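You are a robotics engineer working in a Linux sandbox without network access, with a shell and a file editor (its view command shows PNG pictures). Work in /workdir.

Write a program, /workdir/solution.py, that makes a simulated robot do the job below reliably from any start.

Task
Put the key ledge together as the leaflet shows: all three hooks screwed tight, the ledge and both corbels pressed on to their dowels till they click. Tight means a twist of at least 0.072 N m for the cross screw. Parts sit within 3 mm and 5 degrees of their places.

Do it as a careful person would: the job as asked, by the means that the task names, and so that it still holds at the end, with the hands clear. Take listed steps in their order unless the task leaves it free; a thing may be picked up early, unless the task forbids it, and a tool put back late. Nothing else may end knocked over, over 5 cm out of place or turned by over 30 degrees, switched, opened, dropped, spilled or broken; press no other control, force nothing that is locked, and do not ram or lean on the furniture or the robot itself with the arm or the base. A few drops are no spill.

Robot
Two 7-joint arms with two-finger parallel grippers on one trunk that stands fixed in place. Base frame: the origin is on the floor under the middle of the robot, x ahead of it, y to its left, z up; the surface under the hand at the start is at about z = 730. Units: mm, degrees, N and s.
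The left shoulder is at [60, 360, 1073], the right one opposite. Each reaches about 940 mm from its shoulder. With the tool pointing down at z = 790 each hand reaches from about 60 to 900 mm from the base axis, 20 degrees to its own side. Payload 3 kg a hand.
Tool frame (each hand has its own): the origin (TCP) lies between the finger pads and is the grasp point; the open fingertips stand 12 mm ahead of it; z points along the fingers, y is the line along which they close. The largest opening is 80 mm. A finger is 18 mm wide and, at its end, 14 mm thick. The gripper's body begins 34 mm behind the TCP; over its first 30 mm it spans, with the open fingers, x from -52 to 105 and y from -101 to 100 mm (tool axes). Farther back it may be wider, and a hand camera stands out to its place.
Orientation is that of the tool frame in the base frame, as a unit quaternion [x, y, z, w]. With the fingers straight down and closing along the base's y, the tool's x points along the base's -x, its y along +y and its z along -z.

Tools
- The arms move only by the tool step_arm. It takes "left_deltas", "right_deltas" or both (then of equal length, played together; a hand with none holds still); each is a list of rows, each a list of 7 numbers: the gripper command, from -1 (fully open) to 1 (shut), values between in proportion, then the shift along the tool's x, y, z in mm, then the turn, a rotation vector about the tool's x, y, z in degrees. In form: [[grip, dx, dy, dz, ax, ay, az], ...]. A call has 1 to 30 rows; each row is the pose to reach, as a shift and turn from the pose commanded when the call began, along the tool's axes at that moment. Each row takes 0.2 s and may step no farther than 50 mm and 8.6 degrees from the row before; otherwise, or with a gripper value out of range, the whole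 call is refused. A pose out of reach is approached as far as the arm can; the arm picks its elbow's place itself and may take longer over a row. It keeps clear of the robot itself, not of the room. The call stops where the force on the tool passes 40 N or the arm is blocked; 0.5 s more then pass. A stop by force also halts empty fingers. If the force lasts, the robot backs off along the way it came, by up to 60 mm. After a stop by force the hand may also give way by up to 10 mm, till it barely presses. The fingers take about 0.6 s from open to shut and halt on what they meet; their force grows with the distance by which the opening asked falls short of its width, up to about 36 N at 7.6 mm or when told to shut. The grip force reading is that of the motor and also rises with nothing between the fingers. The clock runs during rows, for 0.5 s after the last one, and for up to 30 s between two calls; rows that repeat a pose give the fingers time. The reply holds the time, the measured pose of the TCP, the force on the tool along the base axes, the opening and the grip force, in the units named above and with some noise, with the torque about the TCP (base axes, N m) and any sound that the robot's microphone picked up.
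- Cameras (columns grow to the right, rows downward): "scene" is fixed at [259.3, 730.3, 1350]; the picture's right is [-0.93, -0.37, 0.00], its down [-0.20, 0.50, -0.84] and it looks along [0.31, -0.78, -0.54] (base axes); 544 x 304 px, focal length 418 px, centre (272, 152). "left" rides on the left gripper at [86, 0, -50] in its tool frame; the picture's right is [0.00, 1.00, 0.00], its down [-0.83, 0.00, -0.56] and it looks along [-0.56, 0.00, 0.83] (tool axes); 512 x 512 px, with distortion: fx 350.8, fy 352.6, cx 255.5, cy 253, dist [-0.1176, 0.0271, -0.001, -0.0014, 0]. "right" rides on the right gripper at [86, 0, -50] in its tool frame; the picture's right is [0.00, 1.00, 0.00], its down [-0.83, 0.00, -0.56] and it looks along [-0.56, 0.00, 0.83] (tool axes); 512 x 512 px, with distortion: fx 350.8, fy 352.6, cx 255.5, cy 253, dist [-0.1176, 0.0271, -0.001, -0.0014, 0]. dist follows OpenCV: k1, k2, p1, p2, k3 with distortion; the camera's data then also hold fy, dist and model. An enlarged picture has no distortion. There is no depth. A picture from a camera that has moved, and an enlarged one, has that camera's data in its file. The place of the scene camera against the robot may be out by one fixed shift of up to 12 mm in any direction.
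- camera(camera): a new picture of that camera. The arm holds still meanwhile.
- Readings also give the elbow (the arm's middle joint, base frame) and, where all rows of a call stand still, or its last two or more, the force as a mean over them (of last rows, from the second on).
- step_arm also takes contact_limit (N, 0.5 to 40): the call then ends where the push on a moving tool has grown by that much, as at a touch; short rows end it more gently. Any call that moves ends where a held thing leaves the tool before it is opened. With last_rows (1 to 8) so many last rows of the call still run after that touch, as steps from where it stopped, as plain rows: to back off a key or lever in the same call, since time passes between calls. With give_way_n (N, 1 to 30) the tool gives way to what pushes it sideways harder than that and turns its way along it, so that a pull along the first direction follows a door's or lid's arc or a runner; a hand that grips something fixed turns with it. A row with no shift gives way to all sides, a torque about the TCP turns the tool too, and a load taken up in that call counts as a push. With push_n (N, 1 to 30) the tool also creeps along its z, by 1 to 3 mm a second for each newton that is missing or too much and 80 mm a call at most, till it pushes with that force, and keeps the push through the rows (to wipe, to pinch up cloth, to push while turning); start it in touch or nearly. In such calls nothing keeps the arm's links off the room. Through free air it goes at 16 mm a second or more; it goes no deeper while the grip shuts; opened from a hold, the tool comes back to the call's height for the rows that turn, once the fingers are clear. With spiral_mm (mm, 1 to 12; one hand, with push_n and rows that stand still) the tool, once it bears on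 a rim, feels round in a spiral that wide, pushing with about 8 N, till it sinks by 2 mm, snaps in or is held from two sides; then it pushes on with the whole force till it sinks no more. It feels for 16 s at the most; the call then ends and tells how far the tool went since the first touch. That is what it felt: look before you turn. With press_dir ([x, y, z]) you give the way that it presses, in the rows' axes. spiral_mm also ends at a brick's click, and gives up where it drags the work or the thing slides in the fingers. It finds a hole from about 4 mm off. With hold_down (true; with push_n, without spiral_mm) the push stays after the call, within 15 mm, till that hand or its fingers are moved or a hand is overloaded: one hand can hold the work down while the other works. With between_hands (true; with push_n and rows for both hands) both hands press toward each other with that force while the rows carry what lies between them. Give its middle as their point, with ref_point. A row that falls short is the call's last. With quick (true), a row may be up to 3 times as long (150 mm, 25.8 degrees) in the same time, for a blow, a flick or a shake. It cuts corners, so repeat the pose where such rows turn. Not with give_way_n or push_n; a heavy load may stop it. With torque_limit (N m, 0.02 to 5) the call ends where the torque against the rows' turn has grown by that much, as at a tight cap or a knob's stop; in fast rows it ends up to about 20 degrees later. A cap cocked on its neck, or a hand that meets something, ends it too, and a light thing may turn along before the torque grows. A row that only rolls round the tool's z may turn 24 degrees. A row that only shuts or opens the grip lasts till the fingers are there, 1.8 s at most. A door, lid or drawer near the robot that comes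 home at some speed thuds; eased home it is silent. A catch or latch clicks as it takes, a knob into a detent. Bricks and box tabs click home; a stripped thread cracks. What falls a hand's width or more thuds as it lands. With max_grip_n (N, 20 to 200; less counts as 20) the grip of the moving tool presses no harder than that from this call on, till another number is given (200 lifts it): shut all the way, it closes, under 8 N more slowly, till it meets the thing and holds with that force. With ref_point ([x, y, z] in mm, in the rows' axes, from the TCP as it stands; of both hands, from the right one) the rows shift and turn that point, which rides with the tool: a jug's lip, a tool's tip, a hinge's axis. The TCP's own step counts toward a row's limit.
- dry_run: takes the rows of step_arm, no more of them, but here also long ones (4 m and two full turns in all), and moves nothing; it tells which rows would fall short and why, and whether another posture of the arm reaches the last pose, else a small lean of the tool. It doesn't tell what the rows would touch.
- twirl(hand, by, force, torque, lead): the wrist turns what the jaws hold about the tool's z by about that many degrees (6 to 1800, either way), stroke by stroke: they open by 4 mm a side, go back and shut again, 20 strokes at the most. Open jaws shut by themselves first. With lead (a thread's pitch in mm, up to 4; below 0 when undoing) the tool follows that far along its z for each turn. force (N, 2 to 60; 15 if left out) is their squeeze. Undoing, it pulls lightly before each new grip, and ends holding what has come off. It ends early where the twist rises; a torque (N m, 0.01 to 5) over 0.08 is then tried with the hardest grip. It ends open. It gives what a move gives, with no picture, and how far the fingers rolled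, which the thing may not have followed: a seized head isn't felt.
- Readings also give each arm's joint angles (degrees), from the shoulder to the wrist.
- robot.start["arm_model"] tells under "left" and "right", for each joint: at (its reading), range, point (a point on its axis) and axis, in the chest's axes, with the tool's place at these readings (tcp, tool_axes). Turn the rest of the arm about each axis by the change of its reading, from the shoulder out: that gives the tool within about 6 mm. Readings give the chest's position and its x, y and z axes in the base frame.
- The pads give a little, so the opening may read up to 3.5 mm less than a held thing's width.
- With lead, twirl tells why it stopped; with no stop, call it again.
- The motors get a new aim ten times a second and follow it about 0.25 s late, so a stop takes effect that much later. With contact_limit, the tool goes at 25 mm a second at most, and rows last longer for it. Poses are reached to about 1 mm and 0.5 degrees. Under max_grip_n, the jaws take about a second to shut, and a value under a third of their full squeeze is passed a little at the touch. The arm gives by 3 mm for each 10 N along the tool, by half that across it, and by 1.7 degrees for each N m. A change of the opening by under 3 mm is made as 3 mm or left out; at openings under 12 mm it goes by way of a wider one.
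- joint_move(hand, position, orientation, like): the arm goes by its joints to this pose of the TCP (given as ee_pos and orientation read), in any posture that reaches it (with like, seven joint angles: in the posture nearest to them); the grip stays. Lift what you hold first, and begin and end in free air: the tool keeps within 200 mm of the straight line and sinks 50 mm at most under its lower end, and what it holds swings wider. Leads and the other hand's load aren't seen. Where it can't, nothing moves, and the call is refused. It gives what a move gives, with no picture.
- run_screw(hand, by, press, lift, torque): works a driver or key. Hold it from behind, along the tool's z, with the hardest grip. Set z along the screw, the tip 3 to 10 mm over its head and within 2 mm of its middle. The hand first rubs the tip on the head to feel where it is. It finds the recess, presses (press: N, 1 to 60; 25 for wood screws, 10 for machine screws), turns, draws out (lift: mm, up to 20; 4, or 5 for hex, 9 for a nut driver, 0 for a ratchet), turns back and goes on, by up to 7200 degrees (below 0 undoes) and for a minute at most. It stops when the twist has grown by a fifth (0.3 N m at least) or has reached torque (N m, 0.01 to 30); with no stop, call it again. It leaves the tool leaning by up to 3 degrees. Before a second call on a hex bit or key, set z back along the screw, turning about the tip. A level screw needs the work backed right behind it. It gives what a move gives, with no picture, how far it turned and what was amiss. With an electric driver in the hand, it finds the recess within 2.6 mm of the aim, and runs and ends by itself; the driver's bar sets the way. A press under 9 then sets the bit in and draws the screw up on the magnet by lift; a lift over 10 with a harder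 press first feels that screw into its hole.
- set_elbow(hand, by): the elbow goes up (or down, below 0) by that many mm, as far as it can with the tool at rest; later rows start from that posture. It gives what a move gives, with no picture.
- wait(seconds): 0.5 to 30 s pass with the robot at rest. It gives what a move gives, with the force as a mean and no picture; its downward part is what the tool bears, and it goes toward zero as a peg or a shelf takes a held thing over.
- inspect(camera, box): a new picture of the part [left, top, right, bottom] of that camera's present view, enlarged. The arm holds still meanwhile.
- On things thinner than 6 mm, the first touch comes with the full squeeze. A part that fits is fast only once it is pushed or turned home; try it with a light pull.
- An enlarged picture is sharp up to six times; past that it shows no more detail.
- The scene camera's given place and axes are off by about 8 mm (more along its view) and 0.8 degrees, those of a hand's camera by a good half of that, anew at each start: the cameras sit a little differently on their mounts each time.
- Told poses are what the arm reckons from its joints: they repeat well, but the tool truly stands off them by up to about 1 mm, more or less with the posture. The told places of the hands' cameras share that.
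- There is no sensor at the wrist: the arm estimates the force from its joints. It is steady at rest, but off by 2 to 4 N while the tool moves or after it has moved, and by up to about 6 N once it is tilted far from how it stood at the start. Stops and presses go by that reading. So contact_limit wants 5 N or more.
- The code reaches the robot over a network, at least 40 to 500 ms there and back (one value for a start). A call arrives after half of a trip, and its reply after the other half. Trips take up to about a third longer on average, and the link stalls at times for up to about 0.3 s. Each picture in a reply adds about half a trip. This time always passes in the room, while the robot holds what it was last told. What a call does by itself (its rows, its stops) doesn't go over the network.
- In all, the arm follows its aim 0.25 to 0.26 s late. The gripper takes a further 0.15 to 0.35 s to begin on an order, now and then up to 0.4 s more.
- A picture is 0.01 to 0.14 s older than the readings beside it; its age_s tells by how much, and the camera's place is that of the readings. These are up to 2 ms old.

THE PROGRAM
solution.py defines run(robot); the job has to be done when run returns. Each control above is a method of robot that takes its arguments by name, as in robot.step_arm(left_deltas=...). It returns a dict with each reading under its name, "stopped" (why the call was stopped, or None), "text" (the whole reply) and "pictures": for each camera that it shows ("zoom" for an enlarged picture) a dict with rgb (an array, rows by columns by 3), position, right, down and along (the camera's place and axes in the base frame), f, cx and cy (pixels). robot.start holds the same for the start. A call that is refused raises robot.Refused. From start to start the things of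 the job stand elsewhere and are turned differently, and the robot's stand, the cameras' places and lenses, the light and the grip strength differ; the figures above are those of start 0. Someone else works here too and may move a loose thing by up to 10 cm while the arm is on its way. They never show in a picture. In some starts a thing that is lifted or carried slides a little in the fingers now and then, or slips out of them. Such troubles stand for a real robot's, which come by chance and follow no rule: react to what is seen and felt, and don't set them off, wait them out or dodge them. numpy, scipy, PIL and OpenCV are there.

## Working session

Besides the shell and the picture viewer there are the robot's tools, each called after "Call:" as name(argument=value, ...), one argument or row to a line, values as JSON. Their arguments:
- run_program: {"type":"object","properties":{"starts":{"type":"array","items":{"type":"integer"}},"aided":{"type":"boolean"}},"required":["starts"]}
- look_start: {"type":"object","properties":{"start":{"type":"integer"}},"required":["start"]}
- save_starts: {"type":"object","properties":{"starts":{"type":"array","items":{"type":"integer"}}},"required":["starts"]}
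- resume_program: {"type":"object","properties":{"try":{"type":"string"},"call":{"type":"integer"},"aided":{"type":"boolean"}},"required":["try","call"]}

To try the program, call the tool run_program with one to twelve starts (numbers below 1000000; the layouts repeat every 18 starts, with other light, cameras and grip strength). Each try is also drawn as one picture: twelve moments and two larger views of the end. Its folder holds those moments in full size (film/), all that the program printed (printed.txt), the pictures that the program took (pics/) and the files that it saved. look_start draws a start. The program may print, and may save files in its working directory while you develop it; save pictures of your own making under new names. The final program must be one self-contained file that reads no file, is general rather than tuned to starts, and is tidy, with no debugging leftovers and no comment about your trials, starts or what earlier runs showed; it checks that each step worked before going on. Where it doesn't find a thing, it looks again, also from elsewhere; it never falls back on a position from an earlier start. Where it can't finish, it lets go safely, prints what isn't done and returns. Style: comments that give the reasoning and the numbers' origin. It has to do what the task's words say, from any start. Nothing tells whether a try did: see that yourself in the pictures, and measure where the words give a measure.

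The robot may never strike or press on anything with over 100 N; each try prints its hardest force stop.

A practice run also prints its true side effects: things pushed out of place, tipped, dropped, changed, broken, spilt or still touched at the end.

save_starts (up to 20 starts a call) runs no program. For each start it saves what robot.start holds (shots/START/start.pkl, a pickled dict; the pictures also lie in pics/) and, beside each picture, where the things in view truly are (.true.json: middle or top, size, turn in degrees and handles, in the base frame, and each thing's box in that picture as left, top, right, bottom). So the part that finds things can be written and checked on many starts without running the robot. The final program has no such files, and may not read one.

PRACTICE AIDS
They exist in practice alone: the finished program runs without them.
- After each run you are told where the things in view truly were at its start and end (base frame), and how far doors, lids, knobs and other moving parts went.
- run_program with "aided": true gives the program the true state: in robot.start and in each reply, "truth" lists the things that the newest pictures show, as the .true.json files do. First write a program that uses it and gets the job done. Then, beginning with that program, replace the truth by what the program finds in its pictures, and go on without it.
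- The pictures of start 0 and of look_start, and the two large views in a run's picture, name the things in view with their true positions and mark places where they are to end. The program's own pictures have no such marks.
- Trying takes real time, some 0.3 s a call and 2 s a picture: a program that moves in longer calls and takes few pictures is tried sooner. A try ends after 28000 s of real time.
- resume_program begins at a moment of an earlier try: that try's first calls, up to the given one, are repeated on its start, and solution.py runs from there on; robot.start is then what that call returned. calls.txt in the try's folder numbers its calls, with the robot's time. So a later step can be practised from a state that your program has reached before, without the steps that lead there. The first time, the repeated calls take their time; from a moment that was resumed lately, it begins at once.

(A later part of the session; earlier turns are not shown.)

```bash
cd /workdir; cat src/a_geom.py src/b_models.py src/c_view.py
```

```text
from collections import namedtuple
from contextlib import suppress
from functools import cache, cached_property, partial, reduce
from itertools import filterfalse, islice, product

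import cv2
import numpy as np
from scipy.spatial import ConvexHull
from scipy.spatial.transform import Rotation


# ------------------------------------------------------------------ geometry

X, Y, Z = np.eye(3)


def unit(v):
    v = np.asarray(v, float)
    return v / np.maximum(np.linalg.norm(v, axis=-1, keepdims=True), 1e-9)


def rot(axis, degrees):
    return Rotation.from_rotvec(unit(axis) * np.radians(degrees)).as_matrix()


def frame(p=(0, 0, 0), R=np.eye(3)):
    """A pose as a 4 x 4 matrix."""
    T = np.eye(4)
    T[:3, :3], T[:3, 3] = R, p
    return T


def nudge(v):
    """A pose from a shift (mm) and a rotation vector (degrees)."""
    return frame(v[:3], cv2.Rodrigues(np.radians(np.array(v[3:6], float)))[0])


def inv(T):
    return frame(-T[:3, :3].T @ T[:3, 3], T[:3, :3].T)


def apply(T, points):
    return np.asarray(points, float) @ T[:3, :3].T + T[:3, 3]


def apply_each(poses, points):
    return points @ poses[:, :3, :3].transpose(0, 2, 1) + poses[:, None, :3, 3]


def shifted(T, v):
    """The pose T moved by v along the base axes."""
    return frame(T[:3, 3] + v, T[:3, :3])


def turn_vector(R):
    return Rotation.from_matrix(R[:3, :3]).as_rotvec(degrees=True)


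def turn_between(A, B):
    return np.linalg.norm(turn_vector(A[:3, :3].T @ B[:3, :3]))


def angle(a, b):
    return np.degrees(np.arccos(np.clip(unit(a) @ unit(b), -1, 1)))


def swing(a, b):
    """The shortest turn that takes direction a to direction b."""
    axis = np.cross(a, b)
    return rot(axis if np.linalg.norm(axis) > 1e-6 else Y, angle(a, b))


def heading(v):
    return np.degrees(np.arctan2(v[..., 1], v[..., 0]))


def wrap(degrees):
    return (degrees + 180) % 360 - 180


def box_corners(x, y, z):
    return np.array([(a, b, c) for a in x for b in y for c in z], float)


def disc(radius):
    return cv2.getStructuringElement(cv2.MORPH_ELLIPSE, (2 * radius + 1,) * 2)


class Shape:
    """A solid made of convex pieces, with the lines that a camera sees of it."""

    def __init__(self, spacing=2.0):
        self.spacing = spacing
        self.pieces, self.planes = [], []
        self.rods = np.zeros((0, 5))  # of turned faces: a point of the axis, radius, slope
        self.points, self.tangents = np.zeros((0, 3)), np.zeros((0, 3))
        # Between two faces that blend into each other a line shows only as
        # outline; their normals tell when. Zero normals: it always shows.
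        self.normals = np.zeros((0, 2, 3))

    def piece(self, corners):
        self.pieces.append(np.array(corners, float))
        self.planes.append(np.unique(ConvexHull(corners).equations.round(5), axis=0))

    def add(self, points, tangents, normals=np.zeros((2, 3))):
        self.points = np.vstack([self.points, points])
        self.tangents = np.vstack([self.tangents, np.broadcast_to(tangents, points.shape)])
        self.normals = np.vstack([self.normals, np.broadcast_to(normals, (len(points), 2, 3))])

    def along(self, a, b):
        n = max(1, int(round(np.linalg.norm(b - a) / self.spacing)))
        return a + np.outer((np.arange(n) + 0.5) / n, b - a)

    def line(self, a, b, normals=np.zeros((2, 3))):
        a, b = np.array(a, float), np.array(b, float)
        self.add(self.along(a, b), unit(b - a), normals)

    def loop(self, corners):
        for a, b in zip(corners, np.roll(corners, -1, axis=0)):
            self.line(a, b)

    def rectangle(self, x, y, z):
        self.loop(np.array([(x[0], y[0], z), (x[1], y[0], z), (x[1], y[1], z), (x[0], y[1], z)]))

    def circle(self, centre, radius, slopes=None):
        """A circle about z; with the slopes of the faces that meet there, only as outline."""
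        a = np.linspace(0, 2 * np.pi, max(10, int(2 * np.pi * radius / self.spacing)), endpoint=False)
        out = np.c_[np.cos(a), np.sin(a), 0 * a]
        normals = np.zeros((2, 3)) if slopes is None else np.stack([out - k * Z for k in slopes], axis=1)
        self.add(centre + radius * out, np.cross(Z, out), normals)

    def prism(self, profile, half_width, blended=()):
        """The lines of an (x, z) profile drawn out along y."""
        ring = np.array([(x, 0, z) for x, z in profile], float)
        side = half_width * Y
        self.loop(ring + side)
        self.loop(ring - side)
        normals = unit(np.cross(np.roll(ring, -1, axis=0) - ring, Y))
        for i, p in enumerate(ring):
            self.line(p - side, p + side, normals[[i - 1, i]] * (i in blended))

    def slab(self, profile, half_width):
        self.piece([(x, y, z) for x, z in profile for y in (-half_width, half_width)])

    def block(self, x, y, z):
        self.piece(box_corners(x, y, z))
        for level in z:
            self.rectangle(x, y, level)
        for a in x:
            for b in y:
                self.line((a, b, z[0]), (a, b, z[1]))

    def rod(self, foot, profile, sharp=()):
        """A turned piece along z, from (height, radius) pairs; it has visible rings at those in sharp."""
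        a = np.arange(12) * np.pi / 6
        rings = [np.c_[r * np.cos(a), r * np.sin(a), 0 * a + z] + foot for z, r in profile]
        slopes = [1e3] + [(r1 - r0) / (z1 - z0) for (z0, r0), (z1, r1) in zip(profile, profile[1:])] + [-1e3]
        first = 0
        for i, (z, radius) in enumerate(profile):
            self.circle(foot + z * Z, radius, None if i in sharp else slopes[i:i + 2])
            if i:
                ends = self.along(np.array(profile[i - 1], float), np.array(profile[i], float))
                self.rods = np.vstack([self.rods, np.c_[foot + np.outer(ends[:, 0], Z), ends[:, 1],
                                                        [slopes[i]] * len(ends)]])
            if slopes[i + 1] > slopes[i] or i == len(profile) - 1:  # a convex stretch ends here
                self.piece(np.vstack(rings[first:i + 1]))
                first = i

    def hides(self, eye, points):
        """Which of the points lie behind this solid, seen from eye."""
        hidden = np.zeros(len(points), bool)
        way = eye - points
        for planes in self.planes:
            # The faces are drawn in by 0.15 mm so that a line doesn't hide itself.
            height = points @ planes[:, :3].T + planes[:, 3] + 0.15
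            slope = way @ planes[:, :3].T
            slope[np.abs(slope) < 1e-9] = 1e-9
            cut = -height / slope
            enter = np.where(slope < 0, cut, 0).max(axis=1, initial=0)
            leave = np.where(slope > 0, cut, 1).min(axis=1, initial=1)
            hidden |= enter < leave
        return hidden

    def lines(self, eye):
        """Points and directions of the lines that can be seen from eye."""
        facing = np.einsum('nkj,nj->nk', self.normals, eye - self.points)
        shows = facing[:, 0] * facing[:, 1] <= 0
        points, tangents = [self.points[shows]], [self.tangents[shows]]
        # A turned face shows its outline where the line of sight grazes it.
        way, radius, slope = eye - self.rods[:, :3], self.rods[:, 3:4], self.rods[:, 4:]
        toward = unit(way * (1, 1, 0))
        cosine = (radius + slope * way[:, 2:]) / np.maximum(np.hypot(way[:, :1], way[:, 1:2]), 1e-9)
        grazed = np.abs(cosine[:, 0]) < 1
        for side in (1, -1):
            out = cosine * toward + side * np.sqrt(np.maximum(1 - cosine ** 2, 0)) * np.cross(Z, toward)
            points.append((self.rods[:, :3] + radius * out)[grazed])
            tangents.append(unit(Z + slope * out)[grazed])
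        points, tangents = np.vstack(points), np.vstack(tangents)
        seen = ~self.hides(eye, points)
        return points[seen], tangents[seen]

    def distance(self, points):
        """How far points are from the solid (short of the truth near its corners)."""
        return np.min([(points @ p[:, :3].T + p[:, 3]).max(axis=1) for p in self.planes], axis=0)

    @cached_property
    def corners(self):
        return np.vstack(self.pieces)

    @cached_property
    def middle(self):
        return (self.corners.min(axis=0) + self.corners.max(axis=0)) / 2

    @cached_property
    def size(self):
        return np.ptp(self.corners, axis=0).max()

    @cached_property
    def skin(self):
        """Points all over its faces, about one spacing apart."""
        points = [self.corners]
        for corners in self.pieces:
            for a, b, c in corners[ConvexHull(corners).simplices]:
                points += [self.along(a + t * (b - a), a + t * (c - a))
                           for t in np.linspace(0, 1, 2 + int(np.linalg.norm([b - a, c - a]) / self.spacing))]
        points = np.vstack(points)
        _, first = np.unique(np.floor(points / self.spacing), axis=0, return_index=True)
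        return np.unique(np.vstack([self.corners, points[first]]), axis=0)


# --------------------------------------------------------------------- models
# All sizes are in mm and were measured on enlarged pictures of the kit.
# A part's frame has its origin under its middle, and the axes that the back
# board has once the part is mounted: x toward the ledge, z up.

MAT_HEIGHT = 8          # the blue work board stands that much above the table
MAT_SIZE = (310, 680)
STRIP_HOLES = [(-120, y, 0) for y in (-30, -75, -120)]
BOARD_TOP = 19
POCKET_DEPTH = 3
POCKETS = [(-24, y) for y in (95, 0, -95)]
HOOK_PLATE = 4
HOOK_HOLE, HOOK_END, HOOK_SIDE = 13, 24, 9  # from the hook's middle
SCREW_SHANK, SCREW_LENGTH = 18, 22
SCREW_DROP = 13         # a screw falls that far into its hook's hole before its thread bites
SCREW_HOLES = [(x + HOOK_HOLE, y, BOARD_TOP - POCKET_DEPTH + HOOK_PLATE - SCREW_DROP) for x, y in POCKETS]
DOWELS = [(x, side * y) for side in (1, -1) for x, y in ((-4, 172), (28, 172), (52, 120))]
DOWEL_HEIGHT = 12.5
CORBEL_SEATS = [(13, 172), (13, -172)]
LEDGE_SEAT = (52, 0)
LEDGE_HEIGHT = 68
DRIVER_BUTT, DRIVER_BALANCE, DRIVER_TIP = -104, -38, 100.3  # along its z, from the handle's front
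FINGERTIP = 12
SIDE_WALL = 600         # from the mat's middle
TABLE = 730             # about, as the task tells


def make_board():
    shape = Shape(4)
    shape.piece(box_corners((-60, 60), (-200, 200), (0, BOARD_TOP - POCKET_DEPTH)))
    between = [((-49, 1), y) for y in ((-200, -105), (-85, -10), (10, 85), (105, 200))]
    for x, y in between + [(x, (-200, 200)) for x in ((-60, -49), (1, 60))]:
        shape.piece(box_corners(x, y, (0, BOARD_TOP)))
    shape.rectangle((-60, 60), (-200, 200), BOARD_TOP)
    for x, y in POCKETS:
        shape.rectangle((x - 24.6, x + 24.6), (y - 9.55, y + 9.55), BOARD_TOP - 0.6)  # below its chamfer
        for radius in (2.95, 4.7):  # the threaded brass insert
            shape.circle((x + HOOK_HOLE, y, BOARD_TOP - POCKET_DEPTH), radius)
    for x, y in DOWELS:
        shape.rod(np.array([x, y, BOARD_TOP]), [(0, 3.95), (DOWEL_HEIGHT - 1.5, 3.95), (DOWEL_HEIGHT, 2.4)])
    return shape


def make_hook(with_plate=True):
    outer = [(-15.6, 3.8), (-21.4, 11.4), (-23.5, 23.5), (-20.1, 34.6), (-10.4, 40.6), (-2.6, 39.6), (-1.1, 38.6)]
    inner = [(-10, 3.8), (-17, 13.5), (-18.7, 23), (-16, 31.7), (-9.6, 35.8), (-3.3, 34.9), (-1.5, 35.5)]
    tip = [(-0.6, 37)]
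    shape = Shape(2)
    if with_plate:
        shape.block((-HOOK_END, HOOK_END), (-HOOK_SIDE, HOOK_SIDE), (0, HOOK_PLATE - 0.2))  # its edges are bevelled
        shape.circle((HOOK_HOLE, 0, HOOK_PLATE - 0.2), 3)
    shape.prism(outer + tip + inner[::-1], 6.95, blended=range(1, 14))
    for i in range(len(outer) - 1):
        shape.slab(outer[i:i + 2] + inner[i:i + 2] + tip * (i == 5), 6.95)
    return shape


def make_corbel():
    ogee = [(20, 54), (18, 46), (11, 37), (1, 32), (-13, 30), (-23, 26), (-30, 19)]
    shape = Shape(2.5)
    shape.prism([(-30, 0), (30, 0), (30, 54)] + ogee, 10, blended=range(4, 9))
    shape.slab([(-30, 0), (1, 0)] + ogee[3:], 10)
    for (x1, z1), (x0, z0) in zip(ogee[:3], ogee[1:4]):
        shape.slab([(x0, 0), (30, 0), (30, z1), (x1, z1), (x0, z0)], 10)
    return shape


def make_screw():
    shape = Shape(1.2)
    shape.rod(np.zeros(3), [(0, 1.8), (1, 2.5), (SCREW_SHANK, 2.5)])
    shape.rod(np.zeros(3), [(SCREW_SHANK, 4.47), (20.8, 4.47), (SCREW_LENGTH, 3.55)], sharp=(0, 1))
    shape.circle((0, 0, SCREW_LENGTH), 2.87)  # the mouth of the recess
    return shape


def make_ledge():
    nose = [(8 * np.cos(a), LEDGE_HEIGHT - 8 + 8 * np.sin(a)) for a in np.radians(range(0, 181, 45))]
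    shape = Shape(4)
    shape.prism([(-8, 0), (8, 0)] + nose, 210, blended=range(2, 7))
    shape.slab([(-8, 0), (8, 0)] + nose, 210)
    return shape


def make_driver():
    shape = Shape(3)
    shape.rod(np.zeros(3), [(DRIVER_BUTT, 5), (-102.4, 10.5), (-99, 15.2), (-94, 16.6), (-87.5, 16.45), (-52, 16.2),
                            (-40, 15.35), (-24.5, 12.35), (-17, 12.7), (-7, 13.3), (-3, 10.75), (-1, 8)],
              sharp=(4, 7))  # where orange meets black
    shape.rod(np.zeros(3), [(-1, 2.83), (85, 2.83), (96.5, 2.8), (DRIVER_TIP, 0.6)], sharp=(1,))
    return shape


def make_leaflet():
    """The leaflet on its stand; origin under the middle of its lower edge."""
    shape = Shape(6)
    shape.slab([(0, 0), (153, 265), (193, 0)], 210)
    shape.loop(np.array([(0, -210, 0), (0, 210, 0), (153, 210, 265), (153, -210, 265)]))
    return shape


def make_mat():
    """The blue work board with its strip and chocks; origin on its top, under the back board."""
    shape = Shape(5)
    shape.block((-160, 150), (-340, 340), (-MAT_HEIGHT, 0))
    shape.block((-135, -105), (-140, -10), (0, 9))
    for floor in STRIP_HOLES:
        shape.circle(floor + 9 * Z, 2.7)
    for side in (1, -1):
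        shape.block((-12, 2), (-290 + 16 * side, -290 + 24 * side), (0, 14))
        for y in (-150, 150):
            shape.block((120 + 9.5 * side, 120 + 17.5 * side), (y - 15, y + 15), (0, 14))
    return shape


def make_walls():
    """The walls behind the table and on its right, in the mat's frame."""
    shape = Shape()
    shape.piece(box_corners((385, 480), (-700, 600), (-MAT_HEIGHT, 1500)))
    shape.piece(box_corners((-500, 385), (-700, -SIDE_WALL), (-MAT_HEIGHT, 1500)))
    return shape


def make_finger(side):
    """A finger at an opening of zero, in the tool frame, with the outline of its black pad."""
    shape = Shape(5)
    shape.piece(box_corners((-8.7, 8.7), (0, 14 * side), (-6.4, FINGERTIP)))
    shape.piece(np.vstack([box_corners((-10.5, 10.5), (a * side, b * side), [z])
                           for a, b, z in ((8.3, 15, -6.4), (13, 26.5, -22), (13, 26.5, -34))]))
    return shape


def make_pad(side):
    """The edges of a black finger pad that its hand's camera sees, at an opening of zero."""
    shape = Shape(1)
    for a, b in (((8.7, 9.1, -5.4), (7.8, 9.55, 7.25)), ((7.7, 8.05, -6.4), (-7.7, 8.05, -6.4)),
                 ((-8.7, 1.5, -6.4), (-8.7, 7, -6.4)), ((7.8, 2.5, 9.25), (7.8, 11, 9.25))):
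        shape.line(np.multiply(a, (1, side, 1)), np.multiply(b, (1, side, 1)))
    return shape


def make_palm():
    """The gripper's body, the box on its back, its camera and the wrist, in the tool frame."""
    shape = Shape(13)
    shape.piece(np.vstack([box_corners((-21, 21), (-101, 101), [-34]),
                           box_corners((-31, 31), (-104, 104), (-85, -105))]))
    shape.piece(box_corners((-53, -28), (-17, 17), (-46, -86)))
    shape.slab([(96, -47), (110, -68), (88, -87), (30, -103), (30, -90), (73, -62)], 16)
    shape.piece(box_corners((-45, 45), (-100, 100), (-105, -150)))
    shape.piece(box_corners((-50, 50), (-50, 50), (-150, -285)))
    return shape


BOARD, HOOK, CORBEL, SCREW = make_board(), make_hook(), make_corbel(), make_screw()
LEDGE, DRIVER, MAT, LEAFLET = make_ledge(), make_driver(), make_mat(), make_leaflet()
CURL, WALLS, PALM = make_hook(with_plate=False), make_walls(), make_palm()
FINGERS = {side: make_finger(side) for side in (1, -1)}
PADS = {side: make_pad(side) for side in (1, -1)}


def fingers_at(tool, gap):
    return [(FINGERS[side], tool @ frame(side * gap / 2 * Y)) for side in (1, -1)]


# A pinch is a point of a part, the line along which the fingers close there, the
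# part's width, and how much less it is liked than the best one.
Pinch = namedtuple('Pinch', 'point axis width cost')
# Rests are the directions (in the part's frame) that can point down when it lies still,
# the first as it is mounted. A turned part looks the same after any turn about its z.
Kind = namedtuple('Kind', 'name shape turned rests pinches')

HOOKS = Kind('hook', HOOK, False, ((0, 0, -1), (0, 1, 0.06), (0, -1, 0.06), (-1, 0, 0.02), (0.8, 0, 0.6)), (
    Pinch((-16, 0, 15.5), (0, 1, 0), 14, 0), Pinch((-19, 0, 24), (0, 1, 0), 14, 0.5),
    Pinch((-13, 0, 34), (0, 1, 0), 14, 1.5), *(Pinch((-9, y, 20.3), (0, 0, 1), 41, 1) for y in (-3, 3)),
    *(Pinch((0, y, 2), (1, 0, 0), 48, 1) for y in (-2, 2))))
CORBELS = Kind('corbel', CORBEL, False,
               ((0, 0, -1), (0, 1, 0), (0, -1, 0), (1, 0, 0), (-0.546, 0, 0.838), (-1, 0, 0)), (
    Pinch((2, 0, 23), (0, 1, 0), 20, 0), Pinch((-14, 0, 18), (0, 1, 0), 20, 2), Pinch((18, 0, 30), (0, 1, 0), 20, 2),
    *(Pinch((0, y, 12), (1, 0, 0), 60, 1) for y in (-5, 5)),
    *(Pinch((x, y, top / 2), (0, 0, 1), top, 2) for x, top in ((-7, 32.5), (25, 54)) for y in (-5, 5))))
SCREWS = Kind('screw', SCREW, True, ((0, 0, -1), (1, 0, -0.116), (0, 0, 1)), (Pinch((0, 0, 19.4), (0, 1, 0), 9, 0),))
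LEDGES = Kind('ledge', LEDGE, False, ((0, 0, -1), (1, 0, 0)), (
    *(Pinch((0, y, 52), (1, 0, 0), 16, (y / 25) ** 2) for y in range(-75, 76, 15)),))
DRIVERS = Kind('screwdriver', DRIVER, True, ((1, 0, 0.06),), (Pinch((0, 0, DRIVER_BALANCE), (0, 1, 0), 31, 0),))


def resting(rest, yaw):
    return rot(Z, yaw) @ swing(np.array(rest, float), -Z)


def spun(pose, y):
    """The pose turned about its own z till its y is as near to that direction as can be."""
    z = pose[:3, 2]
    x = unit(np.cross(y, z))
    return frame(pose[:3, 3], np.array([x, np.cross(z, x), z]).T)


# ------------------------------------------------------------------- pictures

EDGE_FLOOR = 2.5  # tone levels per pixel; grain and soft shadows stay below it


class View:
    """A hand camera's picture, with the pose of the tool that carried it."""

    def __init__(self, picture, tool, mount, gap):
        self.rgb = np.ascontiguousarray(picture['rgb'])
        self.tool, self.mount, self.gap = tool, mount, gap
        self.focal = np.array([picture['f'], picture.get('fy', picture['f'])], float)
        self.centre = np.array([picture['cx'], picture['cy']], float)
        self.dist = np.array(picture.get('dist', np.zeros(5)), float)
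        self.size = np.array(self.rgb.shape[1::-1])
        # On a root scale an edge in the shade counts nearly as much as a lit one.
        self.tones = cv2.GaussianBlur(16 * np.sqrt(self.rgb.astype(np.float32) + 4), (0, 0), 0.7)

    @property
    def pose(self):
        return self.tool @ self.mount

    @property
    def eye(self):
        return self.pose[:3, 3]

    @property
    def fingers(self):
        return fingers_at(self.tool, self.gap)

    def pixels(self, local):
        """Pixels of points given in the camera's frame."""
        x, y = (local[..., k] / np.maximum(local[..., 2], 1.0) for k in (0, 1))
        k1, k2, p1, p2, k3 = self.dist
        r2 = np.minimum(x * x + y * y, 2.0)
        radial = 1 + r2 * (k1 + r2 * (k2 + r2 * k3))
        bent = np.stack([x * radial + 2 * p1 * x * y + p2 * (r2 + 2 * x * x),
                         y * radial + p1 * (r2 + 2 * y * y) + 2 * p2 * x * y], axis=-1)
        return bent * self.focal + self.centre

    def project(self, points):
        return self.pixels(apply(inv(self.pose), points))

    def on_level(self, pixels, z):
        """The points at height z that these pixels show."""
        K = np.array([[self.focal[0], 0, self.centre[0]], [0, self.focal[1], self.centre[1]], [0, 0, 1]])
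        flat = cv2.undistortPoints(np.array(pixels, float).reshape(-1, 1, 2), K, self.dist)[:, 0]
        rays = np.c_[flat, np.ones(len(flat))] @ self.pose[:3, :3].T
        return self.eye + rays * ((z - self.eye[2]) / np.minimum(rays[:, 2], -1e-3))[:, None]

    def scale(self, point):
        """Pixels per mm at a point."""
        return self.focal[0] / max(apply(inv(self.pose), point)[2], 20.0)

    def inside(self, pixels, margin=2):
        return np.all((pixels >= margin) & (pixels <= self.size - 1 - margin), axis=-1)

    @staticmethod
    def sample(image, pixels):
        pixels = pixels.astype(np.float32)
        return cv2.remap(image, pixels[..., 0], pixels[..., 1], cv2.INTER_LINEAR,
                         borderMode=cv2.BORDER_REPLICATE)

    def visible(self, shape, pose, others=(), camera=None):
        """The shape's lines (in its own frame) that this picture should show."""
        camera = self.pose if camera is None else camera
        eye = camera[:3, 3]
        points, tangents = shape.lines(apply(inv(pose), eye))
        keep = self.inside(self.pixels(apply(inv(camera) @ pose, points)), 4)
        points, tangents = points[keep], tangents[keep]
        for other, place in others:
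            if len(points):
                keep = ~other.hides(apply(inv(place), eye), apply(inv(place) @ pose, points))
                points, tangents = points[keep], tangents[keep]
        return points, tangents

    def edges(self, at, run, reach):
        """For lines through the pixels at, along run: the offset to the best edge within
        reach (pixels) across each, the direction across, and that edge's strength."""
        across = run[:, ::-1] * (1, -1)
        steps = np.arange(-np.ceil(reach) - 2, np.ceil(reach) + 3)
        probe = at[:, None] + steps[:, None] * across[:, None]
        tones = sum(self.sample(self.tones, probe + k * run[:, None]) for k in (-1.5, 0, 1.5)) / 3
        rise = np.linalg.norm(tones[:, 2:] - tones[:, :-2], axis=2) / 2
        peak = (rise[:, 1:-1] >= rise[:, :-2]) & (rise[:, 1:-1] >= rise[:, 2:])
        near = np.exp(-0.5 * (steps[2:-2] / (0.6 * reach)) ** 2)
        worth = peak * near * rise[:, 1:-1] / (rise[:, 1:-1] + 8)
        i, k = np.arange(len(at)), worth.argmax(axis=1)
        a, b, c = rise[i, k], rise[i, k + 1], rise[i, k + 2]
        offset = steps[k + 2] + np.clip(0.5 * (a - c) / np.minimum(a - 2 * b + c, -1e-6), -0.5, 0.5)
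        return offset, across, b * (worth[i, k] > 0)


def fit(sights, slack, reaches):
    """Finds the parameters x that lay models' lines on the edges in pictures.

    Each sight is (view, shape, place, others): place(x) gives the poses of the
    shape and of the camera, others are solids that may hide it. slack is how far
    from zero each parameter may be expected; reaches are the search widths in mm,
    wide to narrow. Gives x and, per sight, the lines that found an edge and all lines."""
    x, stiff = np.zeros(len(slack)), 1 / np.asarray(slack, float) ** 2
    for reach_mm in reaches:
        H, g, tally = np.diag(stiff), -stiff * x, np.zeros((len(sights), 2))
        for n, (view, shape, place, others) in enumerate(sights):
            pose, camera = place(x)
            points, tangents = view.visible(shape, pose, others, camera)
            if len(points) < 4:
                continue
            seen = inv(camera) @ pose
            local = apply(seen, points)
            scale = view.focal[0] / max(np.median(local[:, 2]), 20.0)
            reach = max(reach_mm * scale, 1.8)
            at = view.pixels(local)
            run = unit(view.pixels(apply(seen, points + 0.2 * tangents)) - at)
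            miss, across, strength = view.edges(at, run, reach)
            J = np.zeros((len(at), len(x)))
            for k, step in enumerate(0.01 * np.eye(len(x))):
                pose_k, camera_k = place(x + step)
                moved = view.pixels(apply(inv(camera_k) @ pose_k, points)) - at
                J[:, k] = np.sum(moved * across, axis=1) / 0.01
            sure = np.clip((strength - 0.6 * EDGE_FLOOR) / (2 * EDGE_FLOOR), 0, 1)
            # Neighbouring points err alike, hence no less than 1.5 pixels each.
            weight = sure / (1 + (miss / (0.4 * reach)) ** 2) / max(1.5, 0.3 * reach) ** 2
            H += J.T @ (J * weight[:, None])
            g += J.T @ (miss * weight)
            tally[n] = np.sum((strength > EDGE_FLOOR) & (np.abs(miss) < max(1.0, 0.4 * scale))), len(at)
        x = x + np.linalg.solve(H, g)
    return x, tally


Fit = namedtuple('Fit', 'pose share length')


def refine(views, shape, pose, slack, reaches, others=(), about=None):
    """The shape's pose fitted to the views, the share of its lines that found an edge, and their length.

    slack (mm and degrees) is along and about the axes of the frame about;
    by default those are the base axes through the shape's middle."""
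    if about is None:
        about = frame(apply(pose, shape.middle))
    rest = inv(about) @ pose
    sights = [(view, shape, lambda x, camera=view.pose: (about @ nudge(x) @ rest, camera),
               view.fingers + list(others)) for view in views]
    x, tally = fit(sights, slack, reaches)
    found, lines = tally.sum(axis=0)
    return Fit(about @ nudge(x) @ rest, found / max(lines, 12), lines * shape.spacing)
```

```bash
cd /workdir; cat src/d_hand.py src/e_bench.py
```

```text
# ---------------------------------------------------------------------- hands

DOWN = np.diag([-1.0, 1, -1])  # fingers straight down, closing along the base's y
ROW_MM, ROW_DEGREES, CALL_ROWS = 45, 8, 30
ARM_LENGTH = 719                    # shoulder to wrist, from the arm's model
ROLL_MIDDLE, ROLL_RANGE = -45, 164  # of the last joint, from the arm's model


class Trouble(Exception):
    """A step didn't go as planned."""


class Slip(Trouble):
    """A load has fallen out of the hand."""


def upright(yaw, lean=0):
    """The tool pointing down, turned about the vertical; a lean above 0 swings its camera up."""
    return rot(Z, yaw) @ rot(Y, lean) @ DOWN


def lean_of(tools):
    return np.degrees(np.arccos(np.clip(-tools[..., 2, 2], -1, 1)))


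def attitude(R):
    """A tool orientation as a swing (rotation vector) away from straight down, after a yaw."""
    swing = unit(np.cross(-Z, R[:3, 2])) * angle(-Z, R[:3, 2])
    return swing, heading(-nudge(np.r_[0, 0, 0, -swing])[:3, :3] @ R[:3, 0])


def told_camera(picture):
    axes = np.array([picture['right'], picture['down'], picture['along']], float).T
    return frame(picture['position'], Rotation.from_matrix(axes).as_matrix())


def line(start, goal, step_mm, step_degrees, long_way=False):
    """Tool poses on a straight line to goal; the yaw goes the short or the long way round."""
    (swing0, yaw0), (swing1, yaw1) = attitude(start), attitude(goal)
    shift, tilt, turn = goal[:3, 3] - start[:3, 3], swing1 - swing0, wrap(yaw1 - yaw0)
    turn -= long_way * np.copysign(360, turn)
    n = np.ceil(max(np.linalg.norm(shift) / step_mm, (np.linalg.norm(tilt) + abs(turn)) / step_degrees, 1))
    return [nudge(np.r_[start[:3, 3] + t * shift, swing0 + t * tilt]) @ frame(R=upright(yaw0 + t * turn))
            for t in np.arange(1, n + 1) / n]


class Arm:
    """Foretells an arm's joint angles. The robot follows a path with the least motion of
    its joints, and so its elbow drifts sideways unless it is raised now and then."""

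    def __init__(self, model, chest):
        self.at, self.range = np.array(model['at']), np.array(model['range'], float)
        self.points, self.axes = np.add(model['point'], chest), unit(model['axis'])
        self.tool = frame(np.add(model['tcp'], chest), Rotation.from_matrix(np.transpose(model['tool_axes'])).as_matrix())
        self.range[3, 0] = 27  # with its offset elbow the arm is straight at this reading
        self.wall = -530       # the y of the wall on the robot's right; near, till it is known

    def forward(self, joints):
        """The tool's pose, how it moves with each joint (in metres and radians), and the elbow."""
        poses = [frame()]
        for point, axis, turn in zip(self.points, self.axes, np.radians(joints - self.at)):
            R = cv2.Rodrigues(axis * turn)[0]
            poses.append(poses[-1] @ frame(point - R @ point, R))
        tool, poses = poses[-1] @ self.tool, np.array(poses[1:])
        axes = np.einsum('nij,nj->ni', poses[:, :3, :3], self.axes)
        points = np.einsum('nij,nj->ni', poses[:, :3, :3], self.points) + poses[:, :3, 3]
        return tool, np.hstack([np.cross(axes, tool[:3, 3] - points) / 1000, axes]).T, points[3]

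    def follow(self, joints, goal):
        for _ in range(8):
            tool, jacobian, _ = self.forward(joints)
            miss = np.r_[(goal - tool)[:3, 3] / 1000, cv2.Rodrigues(goal[:3, :3] @ tool[:3, :3].T)[0].ravel()]
            step = np.degrees(jacobian.T @ np.linalg.solve(jacobian @ jacobian.T + 1e-4 * np.eye(6), miss))
            joints = joints + step / max(np.abs(step).max() / 15, 1)  # a stretched arm would overshoot
            if np.abs(step).max() < 2:
                break
        return joints

    def raised(self, joints):
        """With the elbow up and the tool at rest. Like set_elbow, it ends a few mm short of the top."""
        tool, jacobian, elbow = self.forward(joints)
        for _ in range(25):
            idle = 8 * np.linalg.svd(jacobian)[2][-1]
            turned = self.follow(max(joints + idle, joints - idle, key=lambda joints: self.forward(joints)[2][2]), tool)
            _, jacobian, higher = self.forward(turned)
            if higher[2] < elbow[2] + 1.2:
                break
            joints, elbow = turned, higher
        return joints

    def margins(self, joints, goal, most_swivel):
        """What is to spare, in degrees or about their worth: for each joint, for the upper arm's
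        swivel, between the elbow (105 mm thick from its middle) and the wall, and in the reach."""
        tool, _, elbow = self.forward(joints)
        return np.r_[np.minimum(joints - self.range[:, 0], self.range[:, 1] - joints) - 6, most_swivel - abs(joints[2]),
                     (elbow[1] - self.wall - 140) / 4, 8 - np.linalg.norm((goal - tool)[:3, 3])]

    def elbow_stops(self, joints, poses, just_raised=False, leeway=0):
        """The rows before which the elbow has to be raised, or None if the arm can't go through the poses.
        Near the top the elbow can't be brought back from a side, so it may have to be raised at the outset."""
        for (most_swivel, give), at_once in product([(50, 0), (95, 0)] + [(110, leeway)] * bool(leeway), (0, 1)):
            now = self.margins(joints, self.forward(joints)[0], most_swivel)
            least = np.minimum(now, np.clip(now - 3, -5, 0)) - give  # a tight posture can always be left
            track, stops = [self.raised(joints) if at_once else joints], [0] * (at_once or just_raised)
            while len(track) <= len(poses):
                row = len(track) - 1
                after = self.follow(track[row], poses[row])
                if np.all(self.margins(after, poses[row], most_swivel) >= least):
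                    track.append(after)
                elif len(stops) < 4 + give and row not in stops:
                    stops.append(max([row - 2, 0] + [stop + 1 for stop in stops]))
                    track[stops[-1]:] = [self.raised(track[stops[-1]])]
                else:
                    break
            else:
                return stops[just_raised:]
        return None


class Hand:
    """One arm with its gripper and camera."""

    def __init__(self, robot, name, readings):
        self.robot, self.name, self.readings = robot, name, readings
        self.side = 1 if name == 'left' else -1
        self.arm = Arm(robot.start['arm_model'][name], robot.start['chest position'])
        self.shoulder = self.arm.points[0]
        self.ease = frame((540, 250 * self.side, 950), DOWN)  # where the arm is at ease
        self.aim = self.pose  # the pose last commanded
        self.grip = -1.0
        self.load, self.hold, self.leg = None, None, None  # the part held, its pose in the tool frame, its plan
        self.clicks = 0       # heard during this hand's calls
        self.told_mount = inv(self.pose) @ told_camera(robot.start['pictures'][name])
        self.mount = self.told_mount.copy()
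        self.lens = self.view_of(robot.start['pictures'][name])

    def read(self, what):
        return np.array(self.readings[f'{self.name}_{what}'], float)

    @property
    def pose(self):
        return frame(self.read('ee_pos'), Rotation.from_quat(self.read('orientation')).as_matrix())

    @property
    def gap(self):
        return float(self.read('finger_gap'))

    @property
    def holding(self):
        """The pads give, so the opening may read up to 3.5 mm less than the pinch's width."""
        return self.load is not None and self.grip > 0 and -4.5 < self.gap - self.leg.width < 3.5

    @property
    def body(self):
        return fingers_at(self.pose, self.gap) + [(PALM, self.pose)]

    def call(self, control, **arguments):
        try:
            reply = getattr(self.robot, control)(**arguments)
        except self.robot.Refused as refusal:
            raise Trouble(f'{control} was refused ({refusal})') from refusal
        self.readings.update(reply)
        self.clicks += any(sound in (reply.get('heard') or '') for sound in ('snap', 'click'))
        return reply

    # ---- planning

    def wrist(self, tools):
        """For tool poses: the wrist's middle, its distance from the shoulder, and about what the last
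        three joints read. The wrist is 207 mm behind the TCP and 88 mm beside the tool's axis, on
        the side of the elbow, which the arm keeps some 290 mm above the line to the shoulder."""
        axes = tools[..., :3, :3]
        back = tools[..., :3, 3] - 207 * axes[..., 2]
        direct = np.einsum('...ij,...i->...j', axes, self.shoulder - back)
        elbow = unit(0.65 * direct + 290 * axes[..., 2, :])
        middle = back + 88 * np.einsum('...ij,...j->...i', axes, unit(elbow * (1, 1, 0)))
        stretch = np.hypot(np.hypot(direct[..., 0], direct[..., 1]) - 88, direct[..., 2])
        sideways = np.cross(elbow, direct)
        twist = np.degrees(np.arctan2(sideways[..., 2], np.cross(sideways, elbow)[..., 2]))
        return middle, stretch, twist, np.degrees(np.arccos(-elbow[..., 2])), wrap(self.side * heading(elbow) - ROLL_MIDDLE)

    def strain(self, tools):
        """How awkward tool poses are for the arm; infinite where it can't take them."""
        _, stretch, twist, bend, roll = self.wrist(tools)
        lean = lean_of(tools)
        over = lambda value, easy, most: np.where(value > most, np.inf, np.maximum(value - easy, 0) / (most - easy))
        return ((lean / 30) ** 2 + over(lean, 60, 75) + over(stretch, 685, ARM_LENGTH - 6) + over(-stretch, -260, -215)
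                + 2 * over(np.abs(twist), 50, 82) + 2 * over(bend, 85, 110) + over(-bend, -25, -10)
                + 2 * over(np.abs(roll), 115, ROLL_RANGE - 14))

    def path(self, goals, step_mm=ROW_MM, step_degrees=ROW_DEGREES):
        """Poses on straight lines through the goals; the yaw goes the way round that the last joint can."""
        poses, joints = [self.aim], self.read('joint angles')
        for goal in goals:
            for long_way in (False, True):
                after = self.arm.raised(reduce(self.arm.follow, line(poses[-1], goal, 60, 15, long_way), joints))
                if abs(after[6] - ROLL_MIDDLE) < 180 or turn_between(poses[-1], goal) < 15:
                    break
            poses, joints = poses + line(poses[-1], goal, step_mm, step_degrees, long_way) + [goal], after
        return poses[1:]

    def can_reach(self, *goals):
        """Whether the arm can go from where it is through these poses."""
        return self.arm.elbow_stops(self.read('joint angles'), self.path(goals, 60, 15)) is not None

    # ---- moving

    def play(self, poses, **options):
        """Plays the poses as rows; ends at the first call that stops or falls short, and gives the reason."""
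        for i in range(0, len(poses), CALL_ROWS):
            batch = poses[i:i + CALL_ROWS]
            steps = [inv(self.aim) @ pose for pose in batch]
            rows = [[self.grip] + step[:3, 3].tolist() + turn_vector(step).tolist() for step in steps]
            reply = self.call('step_arm', **{self.name + '_deltas': rows}, **options)
            stop = reply['stopped'] or ('out of reach' if 'out of reach' in reply['text'] else '')
            self.aim = self.pose if stop or 'push_n' in options else batch[-1]
            if 'left the tool' in stop:
                raise Slip(f'the {self.name} hand has lost its load')
            if stop:
                return stop
        return ''

    def rebase(self):
        """In free air the arm stands within 1 mm and 0.5 degrees of its aim; if it
        doesn't, the aim was changed by a stop or a push and is taken from the readings."""
        if (np.linalg.norm(self.aim[:3, 3] - self.pose[:3, 3]) > 1.0
                or turn_between(self.aim, self.pose) > 0.5):
            self.aim = self.pose

    def move(self, *goals, step=ROW_MM, turn=ROW_DEGREES, settle=2):
        """Goes through the goals in free air. Repeated last rows let the arm come to rest."""
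        poses = self.path(goals, step, turn)
        for raised in range(10):
            stops = self.arm.elbow_stops(self.read('joint angles'), poses, raised > 0, leeway=4)
            if stops is None:
                break
            piece, poses = (poses[:stops[0]], poses[stops[0]:]) if stops else (poses, [])
            stop = self.play(piece + piece[-1:] * (settle - 1))
            if stop:
                raise Trouble(f"the {self.name} arm didn't get there ({stop})")
            if not poses:
                return self.rebase()
            DEBUG('elbow', self.name, stops, self.read('joint angles'))
            self.raise_elbow()
            DEBUG('   now', self.read('joint angles'))
        raise Trouble(f"the {self.name} arm can't go that way")

    def raise_elbow(self):
        self.call('set_elbow', hand=self.name, by=400)
        self.rebase()

    def unwind(self, goal):
        """Goes by the joints to an upright pose, in the posture that has the elbow on top."""
        turn = -self.side * heading(goal[:3, 3] - self.shoulder)  # the left arm's readings are mirrored
        like = self.arm.follow(np.array([turn, 0, 0, 135, 0, 45, turn]), goal)
        self.call('joint_move', hand=self.name, position=goal[:3, 3].tolist(),
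                  orientation=Rotation.from_matrix(goal[:3, :3]).as_quat().tolist(), like=like.tolist())
        self.aim = self.pose

    def trim(self, goal, within=0.35, tries=6):
        """The joints stick and then jump by up to a millimetre; small corrections
        are repeated till the hand happens to stand over its goal."""
        for _ in range(tries):
            miss = (goal[:3, 3] - self.pose[:3, 3]) * (1, 1, 0)
            if np.linalg.norm(miss) < within:
                break
            self.play([shifted(self.aim, 0.7 * miss)] * 3)

    def touch(self, way, limit, step=2):
        """Goes along a vector (base frame) till it meets something; tells whether it did."""
        n = int(np.ceil(np.linalg.norm(way) / step))
        poses = [shifted(self.aim, way * k / n) for k in range(1, n + 1)]
        return bool(self.play(poses, contact_limit=limit))

    def open(self, gap=80):
        grip = float(np.clip(1 - gap / 40, -1, 1))
        if grip != self.grip:
            self.grip = grip
            self.play([self.aim] * 2)

    def shut(self):
        self.grip = 1.0
        self.play([self.aim] * 5)
        return self.gap

    # ---- looking

    def view_of(self, picture):
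        # The camera's axes are told to four places and the tool's to three.
        R = told_camera(picture)[:3, :3] @ self.told_mount[:3, :3].T
        return View(picture, frame(self.read('ee_pos'), R), self.mount, self.gap)

    def picture(self):
        return self.view_of(self.call('camera', camera=self.name)['pictures'][self.name])

    def zoom(self, points, margin=8):
        """An enlarged picture of the points (base frame), with a margin in mm."""
        local = apply(inv(self.pose @ self.mount), points)
        pixels = self.lens.pixels(local)
        low, high = pixels.min(axis=0), pixels.max(axis=0)
        half = (high - low).max() / 2 + margin * self.lens.focal[0] / max(local[:, 2].mean(), 20)
        half = np.clip(half, self.lens.size.min() / 12, self.lens.size.min() / 2)  # sharp up to six times
        middle = np.clip((low + high) / 2, half, self.lens.size - half)
        box = [int(round(v)) for v in np.r_[middle - half, middle + half]]
        return self.view_of(self.call('inspect', camera=self.name, box=box)['pictures']['zoom'])

    def viewpoints(self, target, distance, yaw, lean):
        """Tool poses that have the camera look at target from that distance, the best first.
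        The yaw wished for counts from the way that the arm points, positive to its inner side."""
        ahead = heading(target - self.shoulder)
        offers = []
        for turn, tip in product(range(-90, 91, 15), (-15, 0, 15, 30)):
            R = upright(ahead + self.side * (turn - yaw), lean + tip)
            camera = frame(R=R) @ self.mount
            tool = frame(target - distance * camera[:3, 2] - camera[:3, 3], R)
            offers.append((self.strain(tool) + (turn / 25) ** 2 + (tip / 15) ** 2, tool))
        return [tool for cost, tool in sorted(offers, key=lambda offer: offer[0]) if cost < np.inf]


# ---------------------------------------------------------------------- bench

class Relief:
    """The height of the highest solid over each square millimetre of the table."""

    CORNER, SIZE = np.array([200, -750]), np.array([1000, 1500])

    def __init__(self, table, flat, holes, tall):
        self.grown = {0: np.full(self.SIZE, table, np.float32)}
        self.pile(flat)
        for floor in holes:
            cv2.circle(self.grown[0], self.cells(floor)[::-1].tolist(), 5, float(floor[2]), -1)
        self.pile(tall)

    def pile(self, solids):
        heights = self.grown[0]
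        for shape, pose in solids:
            for corners, planes in zip(shape.pieces, shape.planes):
                cells = self.cells(apply(pose, corners))
                (i0, j0), (i1, j1) = cells.min(axis=0), cells.max(axis=0) + 1
                x, y = np.mgrid[i0:i1, j0:j1] + self.CORNER[:, None, None]
                top, bottom = np.full(x.shape, np.inf), np.full(x.shape, -np.inf)
                for normal, offset in zip(planes[:, :3] @ pose[:3, :3].T, planes[:, 3]):
                    level = ((normal @ pose[:3, 3] - offset - x * normal[0] - y * normal[1])
                             / np.copysign(max(abs(normal[2]), 1e-6), normal[2]))
                    top, bottom = ((top, np.maximum(bottom, level)) if np.signbit(normal[2])
                                   else (np.minimum(top, level), bottom))
                heights[i0:i1, j0:j1] = np.maximum(heights[i0:i1, j0:j1], np.where(top >= bottom, top, 0))

    def cells(self, points):
        return np.clip(np.rint(points[..., :2] - self.CORNER), 0, self.SIZE - 1).astype(int)

    def height(self, points, beside=0):
        """Of the highest solid within that many mm beside each point."""
        if beside not in self.grown:
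            self.grown[beside] = cv2.dilate(self.grown[0], disc(beside))
        cells = self.cells(points)
        return self.grown[beside][cells[..., 0], cells[..., 1]]

    def room(self, points, beside=0):
        """How far a set of points could sink."""
        return (points[..., 2] - self.height(points, beside)).min(axis=-1)

    def settle(self, shape, pose):
        return shifted(pose, -Z * self.room(apply(pose, shape.skin)))

    def lay(self, shape, spot, R):
        """The pose in which a shape, turned by R, rests with its middle over a spot."""
        return self.settle(shape, frame(spot - R @ shape.middle, R))


class Part:
    """A thing that the robot can move. It lies at a pose, rides in a hand or sits on the back board."""

    def __init__(self, kind, pose=None, lost=True):
        self.kind, self.shape = kind, kind.shape
        self.pose = pose    # where it was last seen
        self.lost = lost
        self.seat = None    # its pose on the back board


class Bench:
    """What is known of the things on the table."""

    def __init__(self, mat, board):
        self.mat, self.board = mat, board
        self.leaflet = None
        self.parts = []
        self.reliefs = {}

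    def place_of(self, part):
        return part.pose if part.seat is None else self.board @ part.seat

    def flat(self):
        return [(MAT, self.mat), (BOARD, self.board)]

    def tall(self, *without):
        return [(part.shape, self.place_of(part)) for part in self.parts if not part.lost and part not in without]

    def solids(self, *without):
        return self.flat() + self.tall(*without) + [(LEAFLET, self.leaflet)]

    def relief_of(self, tall):
        key = np.round([pose for _, pose in self.flat() + tall], 3).tobytes()
        if key not in self.reliefs:
            holes = np.vstack([apply(self.mat, STRIP_HOLES), apply(self.board, SCREW_HOLES)])
            self.reliefs = {key: Relief(self.mat[2, 3] - MAT_HEIGHT, self.flat(), holes, tall)}
        return self.reliefs[key]

    def ground(self):
        return self.relief_of([])

    def relief(self, *without):
        return self.relief_of(self.tall(*without) + [(LEAFLET, self.leaflet), (WALLS, self.mat)])

    def free_spots(self, part):
        """Up to three level places in front of the back board with room for the part and the fingers."""
        relief = self.relief(part)
        radius = part.shape.size / 2 + 4
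        around = grid(radius + 40, 4)
        distance = np.linalg.norm(around, axis=1)
        spots = apply(self.mat, [(x, y, 0) for x in (-105, -120, -215, -290) for y in range(-225, 226, 15)])
        heights = relief.height(spots[:, None] + around, 1) - relief.height(spots)[:, None]
        level = np.abs(heights[:, distance < (radius if part.kind is not SCREWS else 6)]).max(axis=1) < 1
        level &= relief.height(spots) < self.mat[2, 3] + 10
        room = np.where(heights > 1, distance, radius + 40).min(axis=1) + 2 * (relief.height(spots) - self.mat[2, 3])
        chosen = []
        for n in np.argsort(0.1 * np.abs(spots[:, 1]) - room):
            if level[n] and len(chosen) < 3 and all(np.linalg.norm(spots[n] - other) > 70 for other in chosen):
                chosen.append(spots[n])
        return chosen
```

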